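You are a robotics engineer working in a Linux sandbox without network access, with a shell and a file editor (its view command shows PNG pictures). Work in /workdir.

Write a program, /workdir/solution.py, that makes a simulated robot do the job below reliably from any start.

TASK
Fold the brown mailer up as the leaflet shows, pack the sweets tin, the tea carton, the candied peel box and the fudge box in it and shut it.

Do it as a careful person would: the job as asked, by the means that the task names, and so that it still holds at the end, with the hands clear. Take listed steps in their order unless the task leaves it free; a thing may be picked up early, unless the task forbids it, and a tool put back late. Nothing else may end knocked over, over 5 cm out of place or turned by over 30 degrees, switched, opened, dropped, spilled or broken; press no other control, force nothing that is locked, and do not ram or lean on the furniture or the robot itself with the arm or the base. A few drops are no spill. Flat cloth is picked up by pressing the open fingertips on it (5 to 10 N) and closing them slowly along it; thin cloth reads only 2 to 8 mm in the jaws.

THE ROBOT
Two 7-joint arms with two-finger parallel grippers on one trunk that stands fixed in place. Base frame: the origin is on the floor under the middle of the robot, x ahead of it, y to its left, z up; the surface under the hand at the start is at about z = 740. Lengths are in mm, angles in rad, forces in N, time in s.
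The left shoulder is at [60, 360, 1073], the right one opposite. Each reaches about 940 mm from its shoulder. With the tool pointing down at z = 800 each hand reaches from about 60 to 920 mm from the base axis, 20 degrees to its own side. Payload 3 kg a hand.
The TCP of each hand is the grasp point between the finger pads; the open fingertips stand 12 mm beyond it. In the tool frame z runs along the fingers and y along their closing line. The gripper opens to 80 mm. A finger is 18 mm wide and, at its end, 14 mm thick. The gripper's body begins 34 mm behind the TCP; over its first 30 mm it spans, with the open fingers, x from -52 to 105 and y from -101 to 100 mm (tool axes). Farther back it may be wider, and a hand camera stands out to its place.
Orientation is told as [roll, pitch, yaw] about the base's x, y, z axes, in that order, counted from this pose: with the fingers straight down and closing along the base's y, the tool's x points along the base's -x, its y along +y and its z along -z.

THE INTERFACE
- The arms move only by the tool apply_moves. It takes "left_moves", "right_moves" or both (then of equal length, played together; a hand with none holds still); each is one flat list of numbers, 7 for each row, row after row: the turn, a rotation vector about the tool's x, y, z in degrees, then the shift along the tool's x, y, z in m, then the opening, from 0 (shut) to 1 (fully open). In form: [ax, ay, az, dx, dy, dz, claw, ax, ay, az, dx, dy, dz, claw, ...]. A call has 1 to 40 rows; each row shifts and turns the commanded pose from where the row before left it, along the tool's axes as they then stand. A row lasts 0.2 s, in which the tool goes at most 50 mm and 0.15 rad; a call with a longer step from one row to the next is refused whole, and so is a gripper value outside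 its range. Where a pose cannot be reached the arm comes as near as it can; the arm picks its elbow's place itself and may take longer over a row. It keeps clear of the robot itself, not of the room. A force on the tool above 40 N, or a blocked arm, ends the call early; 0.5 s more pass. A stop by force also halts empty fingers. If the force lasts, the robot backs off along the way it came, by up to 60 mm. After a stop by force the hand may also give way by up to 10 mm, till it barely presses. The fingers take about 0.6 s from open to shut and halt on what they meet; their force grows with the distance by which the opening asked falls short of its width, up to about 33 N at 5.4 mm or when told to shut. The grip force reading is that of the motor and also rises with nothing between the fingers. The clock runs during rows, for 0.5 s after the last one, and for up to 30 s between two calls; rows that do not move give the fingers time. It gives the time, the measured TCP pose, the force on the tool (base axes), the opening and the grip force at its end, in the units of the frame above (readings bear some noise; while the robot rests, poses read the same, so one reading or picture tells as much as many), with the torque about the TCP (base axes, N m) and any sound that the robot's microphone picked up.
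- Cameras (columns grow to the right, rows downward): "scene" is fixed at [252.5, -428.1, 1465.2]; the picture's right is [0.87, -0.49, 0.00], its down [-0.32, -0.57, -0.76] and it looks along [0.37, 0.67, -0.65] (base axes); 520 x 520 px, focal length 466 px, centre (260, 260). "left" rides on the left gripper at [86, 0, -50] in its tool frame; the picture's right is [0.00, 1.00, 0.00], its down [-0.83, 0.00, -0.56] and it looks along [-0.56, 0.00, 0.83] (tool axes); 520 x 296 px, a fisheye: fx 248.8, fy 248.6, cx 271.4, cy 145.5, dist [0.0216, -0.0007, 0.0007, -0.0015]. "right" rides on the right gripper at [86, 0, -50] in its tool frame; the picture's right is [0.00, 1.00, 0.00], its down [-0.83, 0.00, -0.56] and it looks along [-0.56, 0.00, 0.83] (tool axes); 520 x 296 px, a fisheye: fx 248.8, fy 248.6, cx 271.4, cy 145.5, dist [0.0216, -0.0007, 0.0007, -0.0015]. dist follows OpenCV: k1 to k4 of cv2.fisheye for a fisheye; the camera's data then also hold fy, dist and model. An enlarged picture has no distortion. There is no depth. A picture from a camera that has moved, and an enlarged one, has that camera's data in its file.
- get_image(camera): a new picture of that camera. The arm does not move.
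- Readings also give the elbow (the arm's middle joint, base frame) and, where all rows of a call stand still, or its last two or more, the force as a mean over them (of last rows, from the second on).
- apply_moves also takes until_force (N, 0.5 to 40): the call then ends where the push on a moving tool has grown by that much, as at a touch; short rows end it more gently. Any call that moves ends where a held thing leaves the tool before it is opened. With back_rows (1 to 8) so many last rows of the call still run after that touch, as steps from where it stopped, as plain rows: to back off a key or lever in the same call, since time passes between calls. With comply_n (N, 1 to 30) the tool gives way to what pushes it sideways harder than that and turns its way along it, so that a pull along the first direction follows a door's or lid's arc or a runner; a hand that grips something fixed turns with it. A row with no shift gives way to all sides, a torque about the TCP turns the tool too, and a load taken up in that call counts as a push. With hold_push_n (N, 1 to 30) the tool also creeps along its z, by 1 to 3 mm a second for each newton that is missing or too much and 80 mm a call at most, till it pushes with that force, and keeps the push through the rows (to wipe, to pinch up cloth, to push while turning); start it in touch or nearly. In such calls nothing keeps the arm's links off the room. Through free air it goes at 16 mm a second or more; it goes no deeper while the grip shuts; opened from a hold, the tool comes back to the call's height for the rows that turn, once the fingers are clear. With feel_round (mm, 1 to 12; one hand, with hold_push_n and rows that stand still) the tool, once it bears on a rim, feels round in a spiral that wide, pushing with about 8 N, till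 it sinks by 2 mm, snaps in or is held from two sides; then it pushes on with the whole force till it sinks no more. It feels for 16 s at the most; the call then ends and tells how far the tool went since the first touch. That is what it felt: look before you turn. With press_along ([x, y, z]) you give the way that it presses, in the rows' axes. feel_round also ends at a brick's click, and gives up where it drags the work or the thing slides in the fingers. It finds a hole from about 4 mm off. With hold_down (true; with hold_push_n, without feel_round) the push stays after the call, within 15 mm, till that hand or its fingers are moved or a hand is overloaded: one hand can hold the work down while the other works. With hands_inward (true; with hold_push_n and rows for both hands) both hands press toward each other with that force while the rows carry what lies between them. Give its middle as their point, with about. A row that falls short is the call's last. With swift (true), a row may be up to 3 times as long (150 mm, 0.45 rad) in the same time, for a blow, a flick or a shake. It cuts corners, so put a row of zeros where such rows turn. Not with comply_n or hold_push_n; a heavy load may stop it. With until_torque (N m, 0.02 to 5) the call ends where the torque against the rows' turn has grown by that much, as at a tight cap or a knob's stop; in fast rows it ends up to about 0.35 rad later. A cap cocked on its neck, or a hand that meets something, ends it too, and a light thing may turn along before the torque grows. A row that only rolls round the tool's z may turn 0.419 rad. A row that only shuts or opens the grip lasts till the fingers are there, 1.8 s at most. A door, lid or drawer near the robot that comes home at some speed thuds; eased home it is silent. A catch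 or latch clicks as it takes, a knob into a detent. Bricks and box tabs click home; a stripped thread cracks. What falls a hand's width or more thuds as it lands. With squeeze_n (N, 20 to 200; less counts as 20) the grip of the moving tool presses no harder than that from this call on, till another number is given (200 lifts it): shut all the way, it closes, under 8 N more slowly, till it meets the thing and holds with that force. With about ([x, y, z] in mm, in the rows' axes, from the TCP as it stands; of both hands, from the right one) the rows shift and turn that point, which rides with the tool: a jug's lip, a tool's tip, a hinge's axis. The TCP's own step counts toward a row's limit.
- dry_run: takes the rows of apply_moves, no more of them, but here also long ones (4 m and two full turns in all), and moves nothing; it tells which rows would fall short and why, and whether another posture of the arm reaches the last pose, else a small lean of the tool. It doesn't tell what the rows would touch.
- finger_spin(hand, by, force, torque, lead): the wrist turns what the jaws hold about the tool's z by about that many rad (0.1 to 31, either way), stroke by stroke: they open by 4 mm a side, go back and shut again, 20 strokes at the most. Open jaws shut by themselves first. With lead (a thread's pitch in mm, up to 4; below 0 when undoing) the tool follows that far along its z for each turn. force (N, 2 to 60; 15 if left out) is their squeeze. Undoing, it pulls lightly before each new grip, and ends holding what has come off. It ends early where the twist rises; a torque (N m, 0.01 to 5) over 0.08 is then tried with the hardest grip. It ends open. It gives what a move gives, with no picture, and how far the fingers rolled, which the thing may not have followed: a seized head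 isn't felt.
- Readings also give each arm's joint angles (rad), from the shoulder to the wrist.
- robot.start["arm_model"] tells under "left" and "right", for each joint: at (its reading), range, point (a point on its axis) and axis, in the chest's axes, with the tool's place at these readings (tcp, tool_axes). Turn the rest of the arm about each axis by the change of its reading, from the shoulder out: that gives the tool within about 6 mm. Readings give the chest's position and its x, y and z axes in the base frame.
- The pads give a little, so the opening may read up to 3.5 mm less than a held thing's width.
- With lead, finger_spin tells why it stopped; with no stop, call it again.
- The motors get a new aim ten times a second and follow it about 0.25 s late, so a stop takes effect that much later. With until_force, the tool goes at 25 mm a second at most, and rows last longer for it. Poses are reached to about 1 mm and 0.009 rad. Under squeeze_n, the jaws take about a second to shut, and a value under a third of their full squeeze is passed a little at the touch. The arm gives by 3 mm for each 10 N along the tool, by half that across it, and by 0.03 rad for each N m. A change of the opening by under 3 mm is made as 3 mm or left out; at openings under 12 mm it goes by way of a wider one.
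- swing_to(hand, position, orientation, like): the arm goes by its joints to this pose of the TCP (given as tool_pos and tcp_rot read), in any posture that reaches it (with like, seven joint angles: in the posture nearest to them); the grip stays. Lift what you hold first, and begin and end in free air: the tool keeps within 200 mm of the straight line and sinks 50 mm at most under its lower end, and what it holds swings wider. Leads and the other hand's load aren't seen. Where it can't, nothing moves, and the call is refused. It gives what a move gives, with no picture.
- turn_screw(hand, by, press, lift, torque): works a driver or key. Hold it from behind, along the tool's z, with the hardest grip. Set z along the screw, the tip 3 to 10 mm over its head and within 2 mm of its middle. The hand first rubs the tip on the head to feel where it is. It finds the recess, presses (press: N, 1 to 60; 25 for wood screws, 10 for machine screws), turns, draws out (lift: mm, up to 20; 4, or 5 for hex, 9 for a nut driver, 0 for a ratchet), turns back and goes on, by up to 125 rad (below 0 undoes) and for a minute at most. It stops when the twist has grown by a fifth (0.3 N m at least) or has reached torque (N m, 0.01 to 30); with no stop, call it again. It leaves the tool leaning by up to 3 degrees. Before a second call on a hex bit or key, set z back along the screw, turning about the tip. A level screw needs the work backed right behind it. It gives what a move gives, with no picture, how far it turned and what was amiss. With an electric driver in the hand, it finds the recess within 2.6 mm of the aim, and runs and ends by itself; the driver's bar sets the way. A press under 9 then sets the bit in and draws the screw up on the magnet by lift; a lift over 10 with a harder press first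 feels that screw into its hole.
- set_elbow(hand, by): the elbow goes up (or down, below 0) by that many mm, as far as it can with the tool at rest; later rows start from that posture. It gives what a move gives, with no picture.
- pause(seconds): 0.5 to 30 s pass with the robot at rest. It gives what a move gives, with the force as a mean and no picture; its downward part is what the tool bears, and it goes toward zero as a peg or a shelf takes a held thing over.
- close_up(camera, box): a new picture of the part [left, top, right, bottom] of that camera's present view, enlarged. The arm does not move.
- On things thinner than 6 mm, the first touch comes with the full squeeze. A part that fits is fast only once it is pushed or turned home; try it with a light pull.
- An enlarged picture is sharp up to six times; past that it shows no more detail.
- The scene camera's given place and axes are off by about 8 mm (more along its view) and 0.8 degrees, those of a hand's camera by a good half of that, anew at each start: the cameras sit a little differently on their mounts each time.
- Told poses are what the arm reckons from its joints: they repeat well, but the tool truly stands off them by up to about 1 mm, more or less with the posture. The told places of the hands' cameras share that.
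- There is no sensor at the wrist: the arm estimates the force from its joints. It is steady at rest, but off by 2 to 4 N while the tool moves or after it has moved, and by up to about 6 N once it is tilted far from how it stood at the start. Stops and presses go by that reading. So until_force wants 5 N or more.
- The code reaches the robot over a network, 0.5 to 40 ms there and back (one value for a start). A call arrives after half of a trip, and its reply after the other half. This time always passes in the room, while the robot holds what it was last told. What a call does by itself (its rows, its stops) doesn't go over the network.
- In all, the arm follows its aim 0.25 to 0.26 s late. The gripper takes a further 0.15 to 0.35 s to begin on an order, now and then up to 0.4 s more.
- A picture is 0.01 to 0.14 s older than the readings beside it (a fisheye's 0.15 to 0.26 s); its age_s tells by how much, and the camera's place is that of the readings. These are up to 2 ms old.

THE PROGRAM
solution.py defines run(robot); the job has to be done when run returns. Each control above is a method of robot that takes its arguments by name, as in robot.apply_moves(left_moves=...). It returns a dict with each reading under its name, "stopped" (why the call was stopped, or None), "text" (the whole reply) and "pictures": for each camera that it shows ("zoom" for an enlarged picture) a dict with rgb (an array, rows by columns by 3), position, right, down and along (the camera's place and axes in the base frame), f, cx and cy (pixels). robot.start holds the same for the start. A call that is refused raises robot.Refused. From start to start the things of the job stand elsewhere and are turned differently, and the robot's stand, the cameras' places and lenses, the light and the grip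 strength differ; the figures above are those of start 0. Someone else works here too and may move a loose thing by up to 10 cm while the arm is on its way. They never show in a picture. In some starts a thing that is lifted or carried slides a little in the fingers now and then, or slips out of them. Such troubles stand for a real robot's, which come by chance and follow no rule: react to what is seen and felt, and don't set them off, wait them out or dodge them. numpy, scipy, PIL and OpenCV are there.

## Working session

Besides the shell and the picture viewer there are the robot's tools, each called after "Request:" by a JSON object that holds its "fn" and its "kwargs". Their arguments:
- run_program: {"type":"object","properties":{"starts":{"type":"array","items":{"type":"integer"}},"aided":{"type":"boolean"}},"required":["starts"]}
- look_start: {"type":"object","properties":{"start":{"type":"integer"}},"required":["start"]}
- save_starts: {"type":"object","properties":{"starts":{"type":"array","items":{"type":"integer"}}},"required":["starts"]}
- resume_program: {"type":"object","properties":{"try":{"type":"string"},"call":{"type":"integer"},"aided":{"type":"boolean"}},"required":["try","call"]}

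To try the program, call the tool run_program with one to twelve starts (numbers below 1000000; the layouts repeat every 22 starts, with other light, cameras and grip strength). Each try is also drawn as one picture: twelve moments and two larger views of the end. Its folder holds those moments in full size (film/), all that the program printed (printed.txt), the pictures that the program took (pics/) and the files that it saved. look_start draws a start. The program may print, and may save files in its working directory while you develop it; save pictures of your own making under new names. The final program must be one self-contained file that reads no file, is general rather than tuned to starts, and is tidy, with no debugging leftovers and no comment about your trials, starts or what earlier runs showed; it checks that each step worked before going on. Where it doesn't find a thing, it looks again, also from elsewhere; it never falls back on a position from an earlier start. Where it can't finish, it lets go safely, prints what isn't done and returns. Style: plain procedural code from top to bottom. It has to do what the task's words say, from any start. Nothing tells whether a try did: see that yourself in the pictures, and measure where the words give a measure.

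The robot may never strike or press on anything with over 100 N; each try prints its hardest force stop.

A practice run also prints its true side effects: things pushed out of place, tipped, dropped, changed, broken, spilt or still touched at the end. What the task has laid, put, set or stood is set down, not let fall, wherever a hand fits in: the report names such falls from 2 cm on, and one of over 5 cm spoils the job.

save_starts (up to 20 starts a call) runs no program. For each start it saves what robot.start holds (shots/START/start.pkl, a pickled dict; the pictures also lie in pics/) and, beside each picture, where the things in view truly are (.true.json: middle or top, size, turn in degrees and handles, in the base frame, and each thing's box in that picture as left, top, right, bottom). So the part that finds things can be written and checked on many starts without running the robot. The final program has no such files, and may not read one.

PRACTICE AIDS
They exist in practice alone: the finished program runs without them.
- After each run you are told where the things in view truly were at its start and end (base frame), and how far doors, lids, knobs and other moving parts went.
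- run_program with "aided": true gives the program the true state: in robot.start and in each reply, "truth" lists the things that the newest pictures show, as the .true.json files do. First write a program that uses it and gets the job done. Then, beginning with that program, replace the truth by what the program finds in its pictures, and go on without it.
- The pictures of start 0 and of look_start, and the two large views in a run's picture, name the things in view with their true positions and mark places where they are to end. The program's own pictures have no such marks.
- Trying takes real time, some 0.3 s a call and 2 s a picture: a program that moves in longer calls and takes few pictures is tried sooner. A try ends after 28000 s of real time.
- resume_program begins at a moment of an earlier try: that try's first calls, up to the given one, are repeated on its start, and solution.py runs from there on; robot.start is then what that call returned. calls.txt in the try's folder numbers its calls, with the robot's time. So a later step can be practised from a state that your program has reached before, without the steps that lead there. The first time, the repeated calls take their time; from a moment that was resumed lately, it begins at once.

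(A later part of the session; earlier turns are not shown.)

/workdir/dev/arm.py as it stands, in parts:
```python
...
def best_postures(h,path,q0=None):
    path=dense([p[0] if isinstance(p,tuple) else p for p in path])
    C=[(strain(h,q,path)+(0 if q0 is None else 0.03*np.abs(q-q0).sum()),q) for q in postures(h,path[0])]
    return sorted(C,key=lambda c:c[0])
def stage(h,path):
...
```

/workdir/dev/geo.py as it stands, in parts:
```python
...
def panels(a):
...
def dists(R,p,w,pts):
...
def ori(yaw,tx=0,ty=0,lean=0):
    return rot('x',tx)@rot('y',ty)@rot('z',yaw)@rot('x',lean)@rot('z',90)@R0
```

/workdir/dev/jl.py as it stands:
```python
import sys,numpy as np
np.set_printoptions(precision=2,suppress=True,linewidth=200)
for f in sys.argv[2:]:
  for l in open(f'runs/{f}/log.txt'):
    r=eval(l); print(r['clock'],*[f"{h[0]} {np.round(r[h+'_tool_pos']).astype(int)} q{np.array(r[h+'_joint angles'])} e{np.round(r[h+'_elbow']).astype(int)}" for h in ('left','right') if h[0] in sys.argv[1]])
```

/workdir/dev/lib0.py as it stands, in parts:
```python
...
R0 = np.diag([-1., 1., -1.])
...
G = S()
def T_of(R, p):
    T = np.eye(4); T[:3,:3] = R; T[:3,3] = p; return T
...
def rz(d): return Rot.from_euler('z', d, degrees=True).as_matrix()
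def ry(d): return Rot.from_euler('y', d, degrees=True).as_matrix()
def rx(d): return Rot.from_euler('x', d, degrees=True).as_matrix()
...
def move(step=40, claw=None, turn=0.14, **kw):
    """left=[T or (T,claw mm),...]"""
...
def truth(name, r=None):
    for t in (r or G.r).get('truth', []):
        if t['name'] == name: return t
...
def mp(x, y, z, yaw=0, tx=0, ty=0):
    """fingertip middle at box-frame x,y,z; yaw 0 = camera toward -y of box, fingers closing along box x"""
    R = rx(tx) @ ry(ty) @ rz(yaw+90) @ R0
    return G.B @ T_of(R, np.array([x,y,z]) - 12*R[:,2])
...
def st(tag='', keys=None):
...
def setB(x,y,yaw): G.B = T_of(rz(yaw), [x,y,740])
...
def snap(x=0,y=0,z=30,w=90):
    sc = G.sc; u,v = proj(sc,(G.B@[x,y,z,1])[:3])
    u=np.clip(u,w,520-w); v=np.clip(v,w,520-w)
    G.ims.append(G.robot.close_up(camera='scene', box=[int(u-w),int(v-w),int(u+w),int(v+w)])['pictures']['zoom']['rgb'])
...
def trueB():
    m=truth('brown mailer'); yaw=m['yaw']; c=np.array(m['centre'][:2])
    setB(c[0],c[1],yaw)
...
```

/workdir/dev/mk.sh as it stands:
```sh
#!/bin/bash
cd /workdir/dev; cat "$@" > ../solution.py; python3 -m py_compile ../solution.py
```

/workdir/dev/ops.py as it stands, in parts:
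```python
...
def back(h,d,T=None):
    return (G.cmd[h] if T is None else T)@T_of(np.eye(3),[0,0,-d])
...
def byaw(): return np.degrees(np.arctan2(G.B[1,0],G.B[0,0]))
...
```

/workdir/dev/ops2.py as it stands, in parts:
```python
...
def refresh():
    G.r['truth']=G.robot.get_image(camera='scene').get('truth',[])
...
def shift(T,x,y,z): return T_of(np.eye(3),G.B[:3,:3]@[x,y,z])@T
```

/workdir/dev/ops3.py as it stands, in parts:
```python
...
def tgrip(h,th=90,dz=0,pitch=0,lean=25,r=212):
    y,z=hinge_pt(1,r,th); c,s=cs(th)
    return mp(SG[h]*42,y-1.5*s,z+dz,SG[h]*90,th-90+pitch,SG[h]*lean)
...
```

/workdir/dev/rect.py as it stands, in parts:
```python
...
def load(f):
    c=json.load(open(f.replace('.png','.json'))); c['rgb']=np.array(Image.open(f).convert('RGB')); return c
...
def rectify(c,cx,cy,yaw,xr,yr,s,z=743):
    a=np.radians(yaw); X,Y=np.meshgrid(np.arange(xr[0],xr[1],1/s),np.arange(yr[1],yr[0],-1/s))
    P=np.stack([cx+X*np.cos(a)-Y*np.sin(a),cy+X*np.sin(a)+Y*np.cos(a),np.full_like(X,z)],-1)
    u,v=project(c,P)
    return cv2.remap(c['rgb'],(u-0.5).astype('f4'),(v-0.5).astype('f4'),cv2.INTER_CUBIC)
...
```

```bash
cd /workdir; cat $(ls -d runs/* | tail -1)/printed.txt | cut -c1-220 | head -8;  python3 dev/jl.py lr $(ls runs | tail -1) | head -12
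```

```text
  swing left cost 0.1 cpu 0.1 t 3.2 dq 0.13 err [ 0.2 -0.3 -0.9] 
[handed] t=227.1 |l [-42.2  59.4 213.3] F[1 1 0] o2.6/25 |r [152.   19.3 276.8] F[-1 -1  0] o39.7/0 tf=1 l=0 lwt=80 bw=88 lbe=90 liw=100 low=90 lfe=90 fw=88 M[ 0.1 -4.   2. ] -91/0
  swing right cost 0.1 cpu 0.2 t 3.1 dq 0.06 err [ 0.3  0.2 -0.3] 
[rolled] t=232.1 |l [-110.2   58.8  219.3] F[2 0 3] o2.6/25 |r [229.9  -8.2  65.2] F[-2  0 -1] o0.0/20 tf=1 rwt=0 l=1 rbe=73 bw=89 M[-5.9 -4.1 30. ] -91/18
[touch] t=233.0 |l [-111.5   59.2  219.2] F[0 0 2] o2.6/25 |r [215.7  -8.2  65.8] F[3 0 1] o0.0/20 tf=1 rwt=1 row=2 l=1 rbe=73 bw=89 M[-9.9 -3.2 29. ] -91/17
[engaged] t=235.1 |l [-43.6  60.4 216.6] F[-4  1  7] o2.6/24 |r [194.4  -7.9  61.5] F[3 0 0] o0.0/19 riw=14 tf=2 rwt=21 row=21 l=3 rbe=74 rfe=85 bw=86 fw=88 M[-7.9 -5.1  4. ] -91/1
[80] t=237.2 |l [-42.   59.6 214.9] F[-1  1  4] o2.6/24 |r [152.6  -7.4 101.9] F[ 1 -1  2] o44.2/0 riw=12 tf=2 rwt=25 row=62 rfe=87 rbe=86 l=1 lwt=80 bw=87 fw=88 M[-3.9 -5.1  2. ] -91/1
[raised] t=238.3 |l [-42.1  59.6 214.8] F[0 0 4] o2.6/25 |r [130.7  -8.2  87.9] F[1 0 1] o44.2/0 riw=7 rwt=18 tf=2 row=82 rfe=89 rbe=89 l=1 fw=88 bw=87 M[-2.9 -5.1  2. ] -91/1
217.9 l [489 338 951] q[ 0.18 -0.16 -0.14  2.6  -0.02  0.71  0.05] e[  91  366 1398] r [563  89 964] q[ 0.05  0.48  0.69  1.93  0.08  0.56 -0.98] e[ 261 -298 1323]
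221.1 l [ 566  212 1027] q[ 0.37 -0.03 -0.2   2.26  0.55  0.92 -1.75] e[ 132  349 1391] r [563  89 964] q[ 0.05  0.48  0.69  1.93  0.08  0.56 -0.98] e[ 261 -298 1323]
222.6 l [565 183 964] q[ 0.4   0.09 -0.15  2.29  0.65  0.77 -1.82] e[ 165  329 1381] r [563  89 964] q[ 0.04  0.48  0.69  1.93  0.08  0.56 -0.98] e[ 261 -298 1323]
223.9 l [565 183 964] q[ 0.4   0.09 -0.15  2.29  0.65  0.78 -1.82] e[ 165  329 1381] r [563  89 964] q[ 0.05  0.48  0.69  1.93  0.08  0.56 -0.98] e[ 261 -298 1323]
225.6 l [565 183 964] q[ 0.4   0.09 -0.15  2.29  0.65  0.78 -1.82] e[ 165  329 1381] r [563  89 964] q[ 0.05  0.48  0.69  1.93  0.08  0.56 -0.98] e[ 261 -298 1323]
227.1 l [565 183 964] q[ 0.4   0.09 -0.15  2.29  0.65  0.78 -1.81] e[ 165  329 1381] r [ 522  -20 1028] q[-0.27  0.05  0.84  2.22  0.52  0.7  -1.35] e[ 144 -319 1386]
230.2 l [565 183 964] q[ 0.4   0.09 -0.15  2.29  0.65  0.77 -1.81] e[ 165  329 1381] r [ 493 -102  896] q[-0.12  0.16  0.62  2.46  0.32  0.44  0.23] e[ 181 -326 1374]
232.1 l [566 254 968] q[ 0.24  0.11 -0.24  2.28  0.95  1.04 -2.22] e[ 175  352 1378] r [493 -96 817] q[-0.04  0.4   0.54  2.44  0.14  0.24  0.33] e[ 251 -326 1336]
233.0 l [566 256 968] q[ 0.24  0.11 -0.24  2.28  0.94  1.03 -2.21] e[ 175  352 1379] r [493 -82 817] q[-0.    0.41  0.52  2.42  0.13  0.24  0.36] e[ 252 -320 1334]
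235.1 l [566 185 968] q[ 0.39  0.08 -0.14  2.29  0.65  0.77 -1.82] e[ 163  331 1382] r [494 -60 813] q[0.07 0.44 0.48 2.38 0.11 0.24 0.41] e[ 258 -308 1327]
237.2 l [565 183 966] q[ 0.39  0.08 -0.14  2.29  0.66  0.77 -1.83] e[ 164  330 1381] r [495 -15 854] q[ 0.37  0.38  0.29  2.2  -0.19  0.58  0.82] e[ 229 -269 1337]
238.3 l [565 183 966] q[ 0.39  0.08 -0.14  2.29  0.66  0.77 -1.83] e[ 164  330 1381] r [494   6 840] q[ 0.41  0.44  0.28  2.15 -0.22  0.58  0.86] e[ 241 -256 1325]
```

```bash
cd /workdir; cat dev/lay.py | head -30; python3 dev/lay.py | cut -c1-230; cat dev/top2.py
```

```text
import json,glob,numpy as np
for i in range(20):
    T={}; H=[]
    for f in glob.glob(f'shots/{i}/pics/*.true.json'):
        for t in json.load(open(f))['things']:
            T[t['name']]=t
            if t['name']=='holder side' and t['centre'] not in [h['centre'] for h in H]: H.append(t)
    m=T.get('brown mailer'); a=np.radians(45 if i in(12,16) else 0); R=np.array([[np.cos(a),-np.sin(a)],[np.sin(a),np.cos(a)]])
    if not m: print(i,'-'); continue
    y=np.radians(m['yaw']); c=R@(np.array(m['centre'][:2])+55*np.array([-np.sin(y),np.cos(y)]))
    f=lambda t:np.round(R@t['centre'][:2]-c).astype(int).tolist()
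    print(i,c.round(),round(m['yaw']+np.degrees(a)),'items',[f(T[k]) for k in('sweets tin','tea carton','candied peel box','fudge box') if k in T],'rack',[f(h) for h in H][:3],H and H[0]['size'],[(k,f(t)) for k,t in T.items() if 'centre' in t and not k.startswith(('brown','holder','sweets','tea','candied','fudge','goal'))][:4])
0 [526.  65.] -110 items [[-124, 361], [-10, 356], [249, 273], [99, 311]] rack [] [] []
1 [488. 117.] -100 items [[145, 169], [-64, 334], [26, 335], [186, 336]] rack [] [] []
2 [618. 148.] -95 items [[-74, 289], [26, 348], [135, 321], [127, 217]] rack [[-51, -333]] [150.0, 14.0, 52.0] []
3 [537. 268.] -78 items [[-139, 346], [-11, 337], [99, 343], [73, 209]] rack [[-70, -353], [-116, -353], [-162, -353]] [150.0, 14.0, 52.0] []
4 [567. 134.] -94 items [[160, 193], [89, 368], [-61, 309], [219, 301]] rack [[-46, -319], [0, -319], [-92, -319]] [150.0, 14.0, 52.0] []
5 [573. 123.] -86 items [[-136, 416], [-123, 289], [31, 241], [-27, 405]] rack [] [] []
6 [530. 197.] -37 items [[-102, 197], [-129, 324], [2, 293], [120, 331]] rack [] [] []
7 [651. 159.] 20 items [[-164, 275], [143, 339], [-25, 302], [107, 240]] rack [[-176, -394]] [150.0, 14.0, 52.0] []
8 [539. 146.] -102 items [[12, 311], [137, 170], [236, 147], [175, 288]] rack [] [] []
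9 [457.  99.] -118 items [[-5, 384], [118, 365], [157, 148], [17, 292]] rack [] [] []
10 [537.  50.] -111 items [[-79, 368], [56, 400], [71, 294], [215, 338]] rack [] [] []
11 [427. 142.] -101 items [[207, 341], [255, 242], [43, 329], [116, 231]] rack [] [] []
12 [690. 144.] -92 items [[-148, 305], [-151, 401], [127, 259], [-12, 375]] rack [[-73, -329]] [150.0, 14.0, 52.0] []
13 [468. 122.] -153 items [[-151, 395], [87, 399], [92, 281], [-67, 300]] rack [] [] []
14 [520. 106.] -109 items [[-108, 342], [191, 312], [79, 340], [170, 425]] rack [] [] []
15 [473. 153.] -92 items [[-136, 253], [-26, 310], [193, 231], [79, 246]] rack [] [] []
16 [711. 142.] -120 items [[-19, 354], [-67, 443], [-173, 380], [63, 276]] rack [] [] []
17 [494. 154.] -101 items [[-66, 303], [134, 308], [118, 201], [262, 260]] rack [] [] []
18 [587. 107.] -72 items [[-185, 348], [-173, 231], [5, 206], [110, 274]] rack [[-120, -342]] [150.0, 14.0, 52.0] []
19 [558. 106.] -127 items [[-67, 269], [-52, 372], [92, 361], [211, 343]] rack [] [] []
import sys,pickle; sys.path.insert(0,'dev')
from rect import *
ims=[]
for i in range(20):
    s=pickle.load(open(f'shots/{i}/start.pkl','rb'))
    c=s['pictures']['scene']
    xr=(-600,700); yr=(150,1050); sc=0.36
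    im=rectify(c,0,0,-90,xr,yr,sc,740)
    for x in range(200,1150,100):
        for y in range(-700,700,100): cv2.circle(im,(int((-y-xr[0])*sc),int((yr[1]-x)*sc)),2 if (x==500 and y==0) else 1,(255,255,0),-1)
    cv2.putText(im,str(i),(5,20),0,0.7,(0,255,0),2)
    ims.append(im)
Image.fromarray(np.vstack([np.hstack(ims[i:i+4]) for i in range(0,20,4)])).save('pics/a.png')
```

View /workdir/runs/062_start4/film.png

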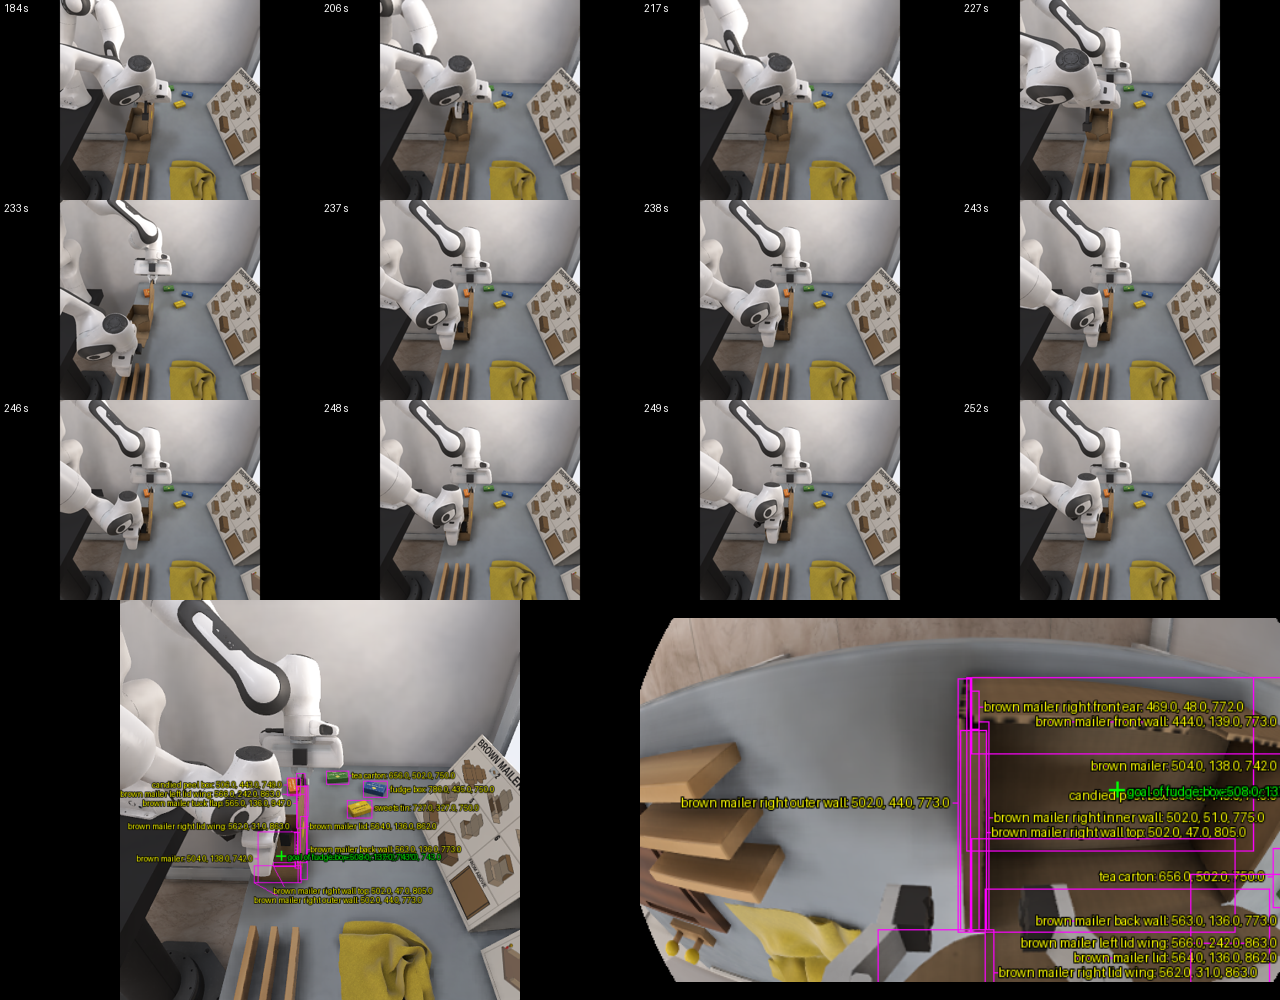

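```bash
cd /workdir; python3 dev/top2.py
```

```text
(no output)
```

View /workdir/pics/a.png

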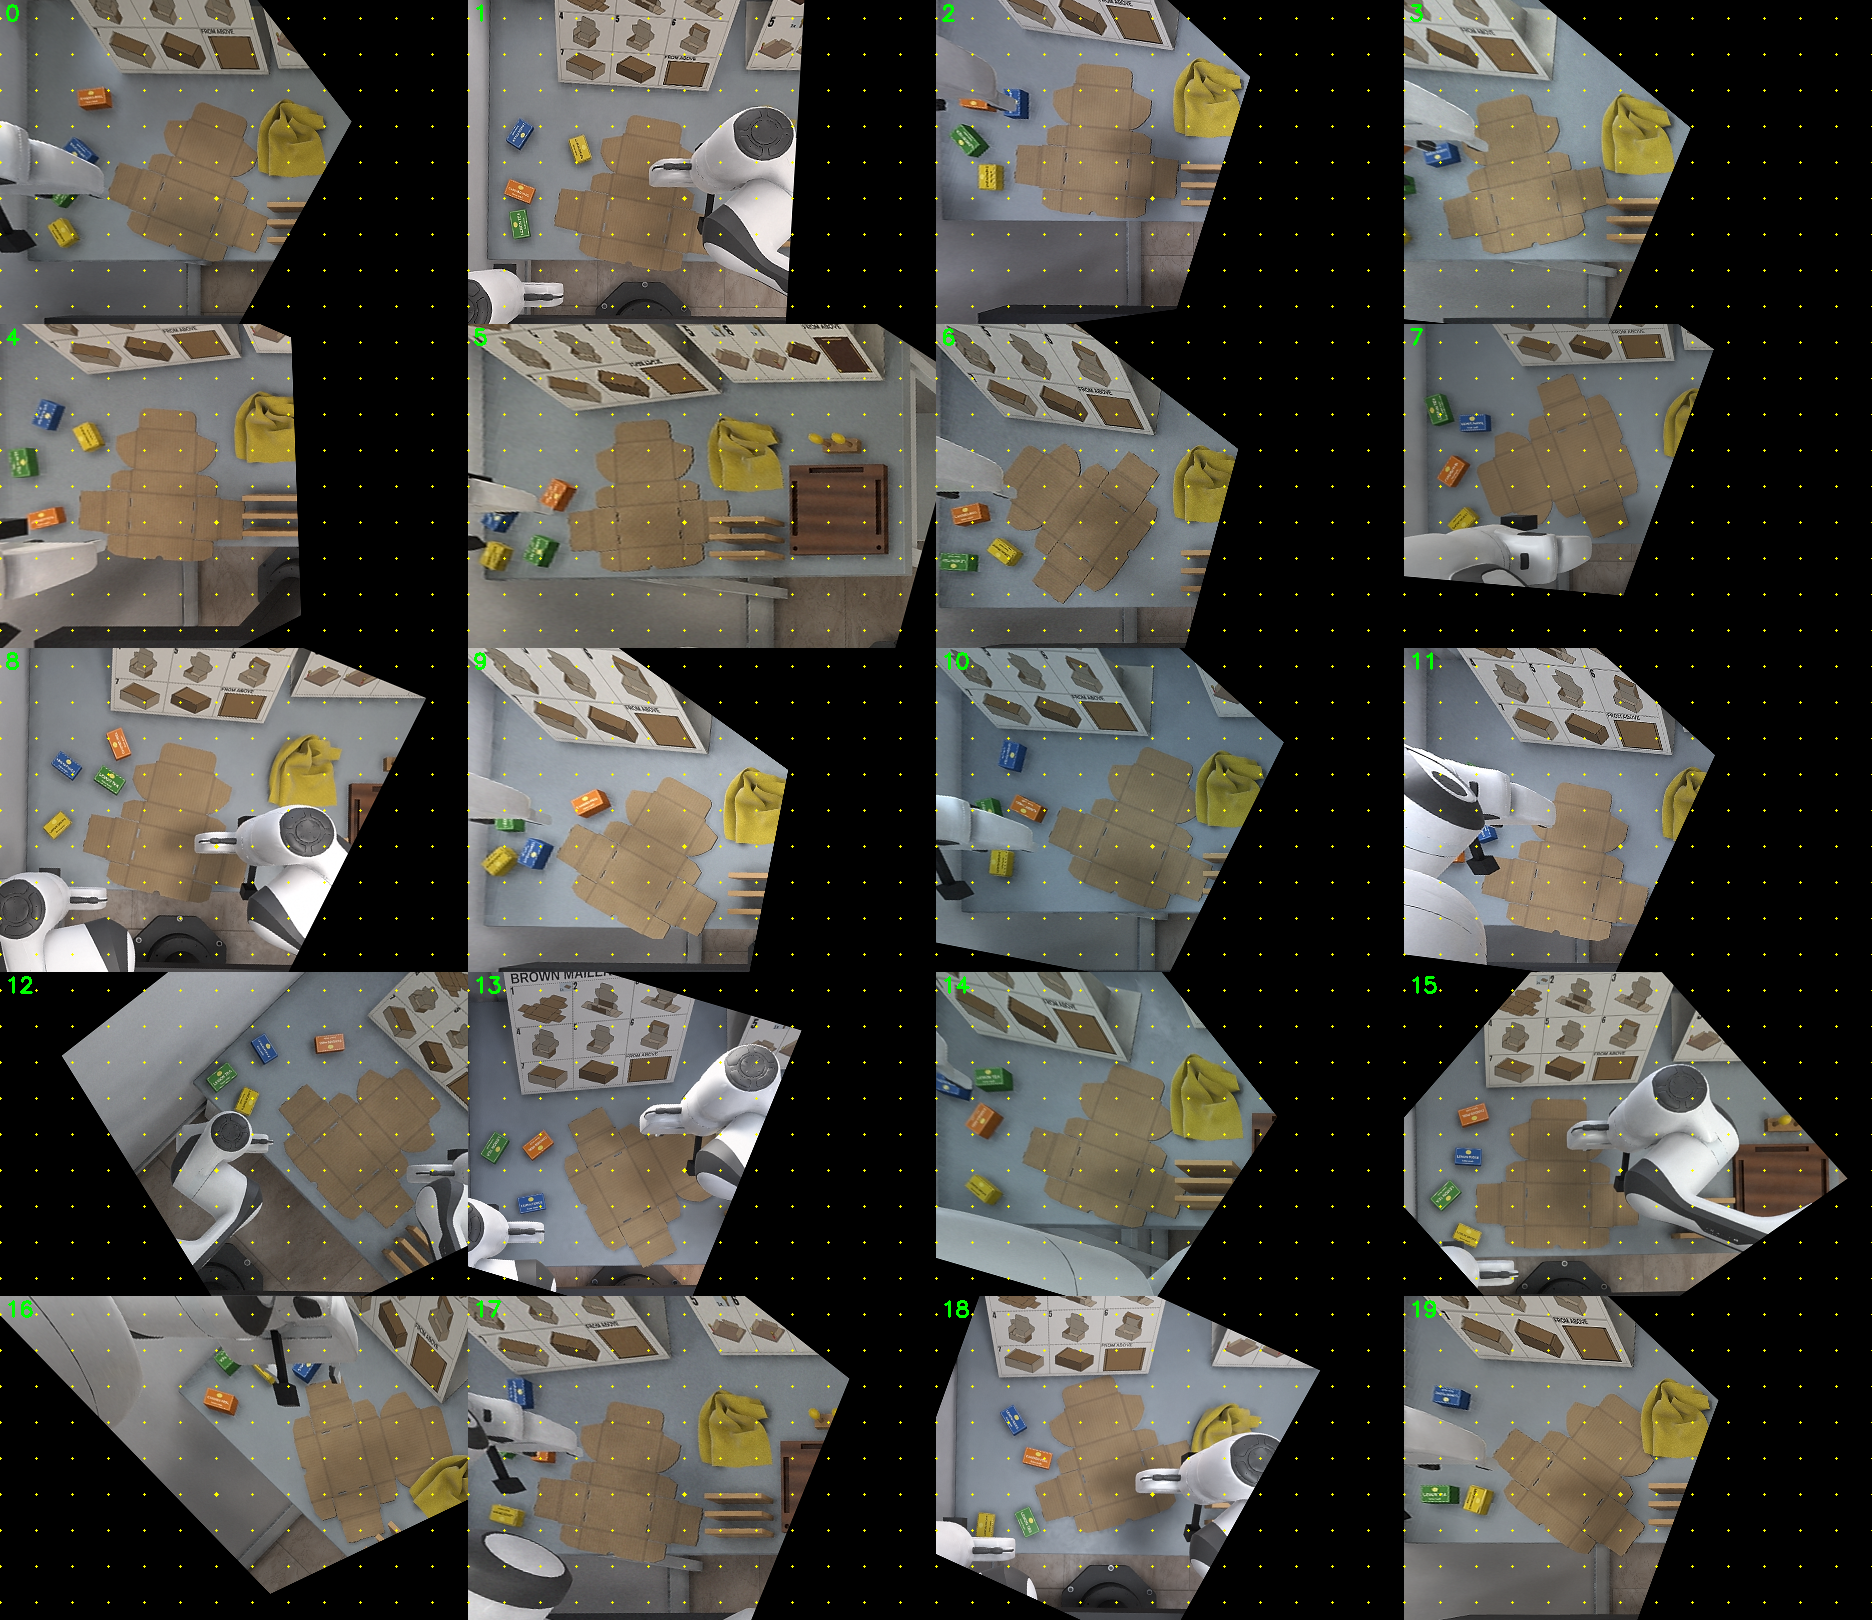

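```bash
cd /workdir; cat > dev/wall.py <<'EOF'
import sys,pickle; sys.path.insert(0,'dev')
from rect import *
ims=[]
for i in (4,9,10,5):
    c=pickle.load(open(f'shots/{i}/start.pkl','rb'))['pictures']['scene']
    row=[]
    for z in (740,0):
        xr=(-850,-250); yr=(100,900) ; sc=0.75
        im=rectify(c,0,0,-90,xr,yr,sc,z).copy()
        for y in range(450,850,50):
            u=int((-y-xr[0])*sc); cv2.line(im,(u,0),(u,14),(255,0,0)); cv2.putText(im,str(y),(u-14,26),0,0.4,(255,0,0))
            for x in range(200,900,100): cv2.circle(im,(u,int((yr[1]-x)*sc)),1,(255,0,0),-1)
        row.append(im)
    ims.append(np.vstack(row))
Image.fromarray(np.hstack(ims)).save('pics/b.png')
EOF
python3 dev/wall.py
```

```text
(no output)
```

View /workdir/pics/b.png

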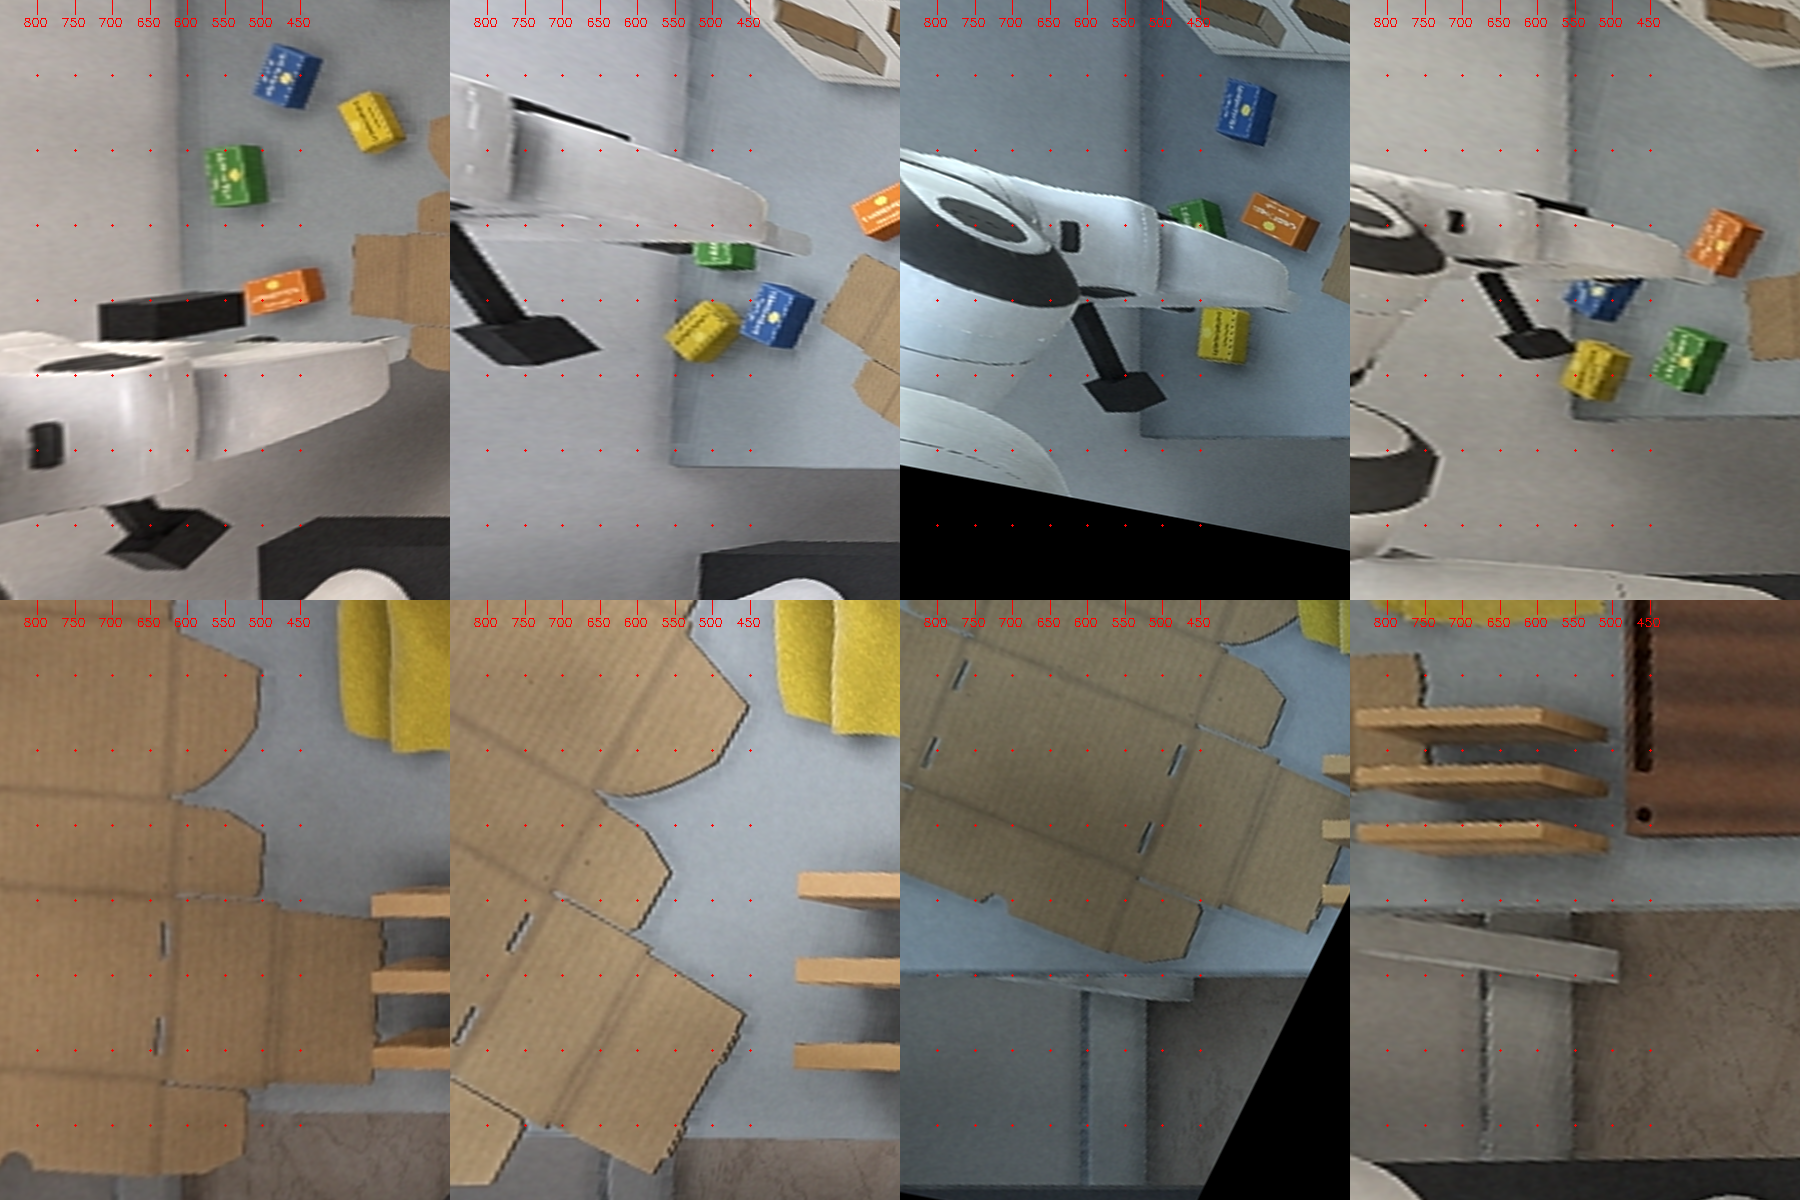

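```bash
cd /workdir; cat > dev/g4.py <<'EOF'
import sys; sys.path.insert(0,'dev')
from geo import *
a={'fw':88,'bw':89}
for n in 'lr': a.update({n+'fe':90,n+'be':90,n+'ow':90,n+'wt':80,n+'iw':100})
pts=panels(a); del pts['base']
for tx in (0,6,10):
  for x,z,ty in ((33,19,-7),(-33,19,7),(33,35,0),(-33,35,0),(33,90,0),(-33,90,0)):
    D=dists(ori(0,tx,ty),np.array([x,2,z]),52,pts); o=sorted(D,key=D.get)
    print(tx,x,z,[(k,round(D[k])) for k in o[:4]])
EOF
python3 dev/g4.py
```

```text
0 33 19 [(('pilot', 'l'), -17), (('pilot', 'tf'), -2), (('block', 'l'), 4), (('fin-', 'riw'), 4)]
0 -33 19 [(('pilot', 'l'), -17), (('pilot', 'tf'), -11), (('pilot', 'llw'), -1), (('block', 'l'), 4)]
0 33 35 [(('pilot', 'l'), -17), (('pilot', 'tf'), -16), (('fin-', 'riw'), 1), (('fin-', 'rwt'), 1)]
0 -33 35 [(('pilot', 'tf'), -17), (('pilot', 'l'), -16), (('pilot', 'llw'), -12), (('fin+', 'liw'), 1)]
0 33 90 [(('pilot', 'tf'), -16), (('block', 'l'), 5), (('block', 'tf'), 6), (('wrist', 'tf'), 17)]
0 -33 90 [(('pilot', 'tf'), -13), (('block', 'l'), 5), (('block', 'tf'), 6), (('wrist', 'tf'), 17)]
6 33 19 [(('pilot', 'l'), -6), (('pilot', 'tf'), -5), (('body', 'riw'), 2), (('body', 'rwt'), 2)]
6 -33 19 [(('pilot', 'l'), -5), (('pilot', 'tf'), -5), (('body', 'liw'), 2), (('body', 'lwt'), 2)]
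6 33 35 [(('pilot', 'l'), -6), (('pilot', 'tf'), -6), (('fin-', 'riw'), 1), (('fin-', 'rwt'), 1)]
6 -33 35 [(('pilot', 'tf'), -6), (('pilot', 'l'), -6), (('pilot', 'llw'), -3), (('fin+', 'liw'), 1)]
6 33 90 [(('pilot', 'tf'), -5), (('block', 'l'), 12), (('block', 'tf'), 15), (('tip-', 'riw'), 25)]
6 -33 90 [(('pilot', 'tf'), -4), (('block', 'l'), 12), (('block', 'tf'), 15), (('tip+', 'liw'), 25)]
10 33 19 [(('body', 'riw'), 0), (('body', 'rwt'), 0), (('pilot', 'l'), 0), (('body', 'row'), 2)]
10 -33 19 [(('body', 'liw'), 0), (('body', 'lwt'), 0), (('pilot', 'l'), 2), (('body', 'low'), 2)]
10 33 35 [(('fin-', 'riw'), 1), (('fin-', 'rwt'), 1), (('pilot', 'l'), 1), (('pilot', 'tf'), 1)]
10 -33 35 [(('pilot', 'l'), 1), (('fin+', 'liw'), 1), (('fin+', 'lwt'), 1), (('pilot', 'tf'), 1)]
10 33 90 [(('pilot', 'tf'), 1), (('block', 'l'), 16), (('block', 'tf'), 20), (('tip-', 'riw'), 25)]
10 -33 90 [(('pilot', 'tf'), 3), (('block', 'l'), 16), (('block', 'tf'), 20), (('tip+', 'liw'), 25)]
```

```bash
cd /workdir; cat >> dev/ops3.py <<'EOF'
ITEMS={'tea carton':(76,46,20),'sweets tin':(70,46,20),'candied peel box':(76,44,19),'fudge box':(72,44,20)}
LEAN=16
def item_grip(I,name):
    """I: item frame (origin under its middle, y along it)"""
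    R=rx(LEAN)@rz(90)@R0
    return I@T_of(R,np.array([0,0,ITEMS[name][2]-10])-12*R[:,2])
def pack(name,k,h='left'):
    t=truth(name); c=t['centre']; s=1 if k%2==0 else -1; w=ITEMS[name][1]
    floor=3+20*(k//2)
    slot=lambda z,ty=-7*s,x=34*s,y=3: item_grip(G.B@T_of(ry(ty),[x,y,z]),name)
    low=floor+(6.5 if k<2 else 3.5)
    best=None
    for a in (90,-90):
        I=T_of(rz(t['yaw']+a),[c[0],c[1],740]); g=lambda dz: item_grip(T_of(np.eye(3),[0,0,dz])@I,name)
        p=np.linalg.inv(G.B)@I[:,3]
        via=[slot(45,0,-270,min(p[1],100))] if p[1]>20 else []
        path=[g(80),g(0),g(45)]+via+[slot(50,0,-230,0),slot(85,0,-150,0),slot(85),slot(low)]
        C=best_postures(h,path)
        print(name,a,C and round(C[0][0],1))
        if C and (best is None or C[0][0]<best[0]): best=(C[0][0],path)
    path=best[1]; stage(h,path)
    move(**{h:path[:2]},claw=w+22,step=25)
    move(**{h:[path[1]]*2},claw=0); st('grip')
    move(**{h:path[2:-1]},step=35); st('over')
    move(**{h:[slot(low+15)]},step=25)
    move(**{h:[slot(low)]},step=6); st('low')
    move(**{h:[slot(low)]*2},claw=w+5); st('open')
    move(**{h:[slot(90),slot(100,0,-200,-10)]},step=30); refresh()
    t=truth(name); print(name,t and ((np.linalg.inv(G.B)@(t['centre']+[1]))[:3],t['yaw']-byaw(),t['tilt'])); st('out')
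EOF
cat > dev/f4.py <<'EOF'
def main(robot):
    setB(505,137,-91); G.cmd['left']=tgrip('left'); G.claw['left']=0
    move(right=mp(220,-60,220,30),step=40)
    move(left=[G.cmd['left']]*2,claw=40)
    move(left=[back('left',70),shift(back('left',70),-150,-100,0)],step=35); refresh(); trueB(); st('free')
    for k,n in enumerate(('candied peel box','sweets tin','fudge box','tea carton')):
        if not truth(n): G.r['truth']=G.tr
        if k==0: G.tr=G.r['truth']
        pack(n,k); snap(0,0,30,80)
EOF
sh dev/mk.sh lib0.py ops.py ops2.py ops3.py arm.py f4.py; tail -1 runs/062_start4/calls.txt
```

```text
202 251.6 s close_up
```

Request:
{"fn": "resume_program", "kwargs": {"try": "062_start4", "call": 202, "aided": true}}

```text
start 4: the program ran to its end; ended at 286 s after 17 calls; force stops 1, the hardest at 40 N; side effects: none; picture: runs/063_start4/film.png
truly, at the start (base frame, mm): brown mailer middle [512.0, 138.0, 741.0], turned -94.0 degrees; sweets tin middle [727.0, 327.0, 750.0], turned 27.0 degrees; brown mailer inside top [516.0, 138.0, 743.0], turned -94.0 degrees; tea carton middle [656.0, 502.0, 750.0], turned -172.0 degrees; candied peel box middle [506.0, 443.0, 749.0], turned -76.0 degrees; fudge box middle [786.0, 435.0, 750.0], turned 158.0 degrees; brown mailer right outer wall middle [504.0, 13.0, 741.0], turned to -0.0 degrees (shut 90.0, open 0.0); brown mailer right wall top middle [502.0, -21.0, 741.0], turned to 0.0 degrees (shut 90.0, open 0.0); brown mailer right inner wall middle [500.0, -56.0, 741.0], turned to 0.0 degrees (shut 90.0, open 0.0); brown mailer right back ear middle [594.0, 16.0, 741.0], turned to 0.0 degrees (shut 90.0, open 0.0); brown mailer right front ear middle [416.0, 28.0, 741.0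], turned to -0.0 degrees (shut 90.0, open 0.0); brown mailer back wall middle [603.0, 132.0, 741.0], turned to -0.0 degrees (shut 90.0, open 0.0); holder side middle [521.0, -185.0, 766.0], turned -90.0 degrees; holder side middle [567.0, -185.0, 766.0], turned -90.0 degrees; holder side middle [475.0, -185.0, 766.0], turned -90.0 degrees; brown mailer right lid wing middle [685.0, 22.0, 741.0], turned to 0.0 degrees (shut 90.0, open 0.0)
truly, at the end (base frame, mm): brown mailer middle [504.0, 137.0, 741.0], turned -91.0 degrees; sweets tin middle [729.0, 250.0, 750.0], turned 27.0 degrees; brown mailer inside top [508.0, 137.0, 743.0], turned -91.0 degrees; tea carton middle [656.0, 502.0, 750.0], turned -172.0 degrees; candied peel box middle [507.0, 102.0, 752.0], turned 179.0 degrees; fudge box middle [786.0, 435.0, 750.0], turned 158.0 degrees; brown mailer right lid wing middle [562.0, 30.0, 863.0], turned to 0.0 degrees (shut 90.0, open 0.0); brown mailer left lid wing middle [566.0, 241.0, 863.0], turned to 0.4 degrees (shut 90.0, open 0.0); brown mailer right wall top middle [503.0, 47.0, 805.0], turned to 80.1 degrees (shut 90.0, open 0.0); holder side middle [475.0, -185.0, 766.0], turned -90.0 degrees; brown mailer right front ear middle [469.0, 48.0, 772.0], turned to 89.5 degrees (shut 90.0, open 0.0); brown mailer right outer wall middle [502.0, 44.0, 773.0], turned to 89.6 degrees (shut 90.0, open 0.0); holder side middle [521.0, -185.0, 766.0], turned -90.0 degrees; brown mailer left outer wall middle [506.0, 231.0, 773.0], turned to 89.6 degrees (shut 90.0, open 0.0); brown mailer right inner wall middle [503.0, 51.0, 775.0], turned to 99.1 degrees (shut 90.0, open 0.0); brown mailer left inner wall middle [506.0, 223.0, 775.0], turned to 99.6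 degrees (shut 90.0, open 0.0)
truly, parts that move: brown mailer right outer wall turns from 90 (shut) to 0 (open) degrees: -0 at the start, -0 to 90.4 on the way, 89.6 at the end; brown mailer right wall top turns from 90 (shut) to 0 (open) degrees: 0 at the start, 0 to 99.4 on the way, 80.1 at the end; brown mailer right inner wall turns from 90 (shut) to 0 (open) degrees: 0 at the start, 0 to 113.3 on the way, 99.1 at the end; brown mailer right back ear turns from 90 (shut) to 0 (open) degrees: 0 at the start, 0 to 90 on the way, 89.5 at the end; brown mailer right front ear turns from 90 (shut) to 0 (open) degrees: -0 at the start, -0 to 90 on the way, 89.5 at the end; brown mailer back wall turns from 90 (shut) to 0 (open) degrees: -0 at the start, -0 to 89.3 on the way, 89.3 at the end; brown mailer right lid wing turns from 90 (shut) to 0 (open) degrees: 0 at the start, 0 to 0 on the way, 0 at the end; brown mailer left wall top turns from 90 (shut) to 0 (open) degrees: 79.6 at the start, 79.6 to 79.6 on the way, 79.6 at the end
[free] t=256.7 |r [219.9 -58.6 220. ] F[ 0  0 -1] o30.4/0 rwt=80 rfe=90 row=90 riw=99 tf=1 rbe=90 bw=89 fw=89 M[0. 0. 1.] -91/0
candied peel box 90 0
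candied peel box -90 0.1
  swing left cost 0.2 cpu 0.2 t 6.1 dq 0.00 err [ 0.5  0.2 -0.4] 
[grip] t=266.5 |l [-306.    -3.7    8.7] F[0 1 0] o43.5/25 |r [219.9 -58.7 220.1] F[0 0 0] o30.4/0 low=90 lfe=90 liw=100 lwt=80 rwt=80 rfe=90 row=90 fw=89 M[0. 0. 1.] -91/0
[over] t=272.3 |l [32.8  2.7 94.1] F[ 0  2 -1] o43.5/25 |r [220.  -58.6 220. ] F[-1  0  1] o30.4/0 rwt=80 riw=99 row=90 rfe=90 fw=89 rbe=90 bw=89 tf=1 M[0. 0. 1.] -91/0
[low] t=274.5 |l [32.9  2.9 18.9] F[1 2 1] o43.5/25 |r [219.9 -58.7 220.1] F[-2  1  2] o30.4/0 riw=99 row=90 rfe=90 rbe=90 fw=89 rwt=80 bw=89 liw=100 low=90 M[0. 0. 1.] -91/0
[open] t=275.8 |l [32.9  2.8 19. ] F[1 2 0] o49.6/0 |r [219.9 -58.6 220.1] F[-2  1  2] o30.4/0 riw=99 row=90 rfe=90 fw=89 rbe=90 rwt=80 bw=89 liw=100 low=90 M[0. 0. 1.] -91/0
candied peel box (array([34.9,  3.6, 12. ]), np.float64(270.0), 0)
[out] t=278.5 |l [-200.2  -10.4  108.6] F[ 1  3 -2] o49.6/0 |r [220.  -58.5 220. ] F[-1  0  0] o30.4/0 lwt=80 low=90 lfe=90 liw=100 rwt=80 fw=89 tf=1 M[0. 0. 1.] -91/0
sweets tin 90 0.2
sweets tin -90 0.3
  swing left cost 0.4 cpu 0.3 t 5.7 dq 0.07 err [-0.1 -0.2 -0.2] 
STOPPED stopped in row 5 (left hand): the force on the tool passed its limit at 40 N (the readings are from after the stop); the commanded pose is now the measured one ['stops so far: 1, the hardest at 40 N', 'stopped in row 5 (left hand): the force on the tool passed its limit at 40 N (the readings are from after the stop); the commanded pose is now the measured one']
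[fail] t=286.2 |l [-193.5  220.1   21.3] F[1 0 1] o68.5/0 |r [220.  -58.6 220.1] F[-1 -1  0] o30.4/0 rwt=80 rfe=90 row=90 low=90 riw=99 liw=100 fw=89 M[0. 0. 1.] -91/0
aborted
```

```bash
cd /workdir; cat $(ls -d runs/* | tail -1)/printed.txt | cut -c1-180 | head -22
```

```text
[free] t=256.7 |r [219.9 -58.6 220. ] F[ 0  0 -1] o30.4/0 rwt=80 rfe=90 row=90 riw=99 tf=1 rbe=90 bw=89 fw=89 M[0. 0. 1.] -91/0
candied peel box 90 0
candied peel box -90 0.1
  swing left cost 0.2 cpu 0.2 t 6.1 dq 0.00 err [ 0.5  0.2 -0.4] 
[grip] t=266.5 |l [-306.    -3.7    8.7] F[0 1 0] o43.5/25 |r [219.9 -58.7 220.1] F[0 0 0] o30.4/0 low=90 lfe=90 liw=100 lwt=80 rwt=80 rfe=90 row=90 fw=89 M[0. 0. 1.] -91/0
[over] t=272.3 |l [32.8  2.7 94.1] F[ 0  2 -1] o43.5/25 |r [220.  -58.6 220. ] F[-1  0  1] o30.4/0 rwt=80 riw=99 row=90 rfe=90 fw=89 rbe=90 bw=89 tf=1 M[0. 0. 1.] -91/0
[low] t=274.5 |l [32.9  2.9 18.9] F[1 2 1] o43.5/25 |r [219.9 -58.7 220.1] F[-2  1  2] o30.4/0 riw=99 row=90 rfe=90 rbe=90 fw=89 rwt=80 bw=89 liw=100 low=90 M[0. 0. 1.] -91/0
[open] t=275.8 |l [32.9  2.8 19. ] F[1 2 0] o49.6/0 |r [219.9 -58.6 220.1] F[-2  1  2] o30.4/0 riw=99 row=90 rfe=90 fw=89 rbe=90 rwt=80 bw=89 liw=100 low=90 M[0. 0. 1.] -91/0
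candied peel box (array([34.9,  3.6, 12. ]), np.float64(270.0), 0)
[out] t=278.5 |l [-200.2  -10.4  108.6] F[ 1  3 -2] o49.6/0 |r [220.  -58.5 220. ] F[-1  0  0] o30.4/0 lwt=80 low=90 lfe=90 liw=100 rwt=80 fw=89 tf=1 M[0. 0. 1.] -91/0
sweets tin 90 0.2
sweets tin -90 0.3
  swing left cost 0.4 cpu 0.3 t 5.7 dq 0.07 err [-0.1 -0.2 -0.2] 
STOPPED stopped in row 5 (left hand): the force on the tool passed its limit at 40 N (the readings are from after the stop); the commanded pose is now the measured one ['stops so f
[fail] t=286.2 |l [-193.5  220.1   21.3] F[1 0 1] o68.5/0 |r [220.  -58.6 220.1] F[-1 -1  0] o30.4/0 rwt=80 rfe=90 row=90 low=90 riw=99 liw=100 fw=89 M[0. 0. 1.] -91/0
aborted
```

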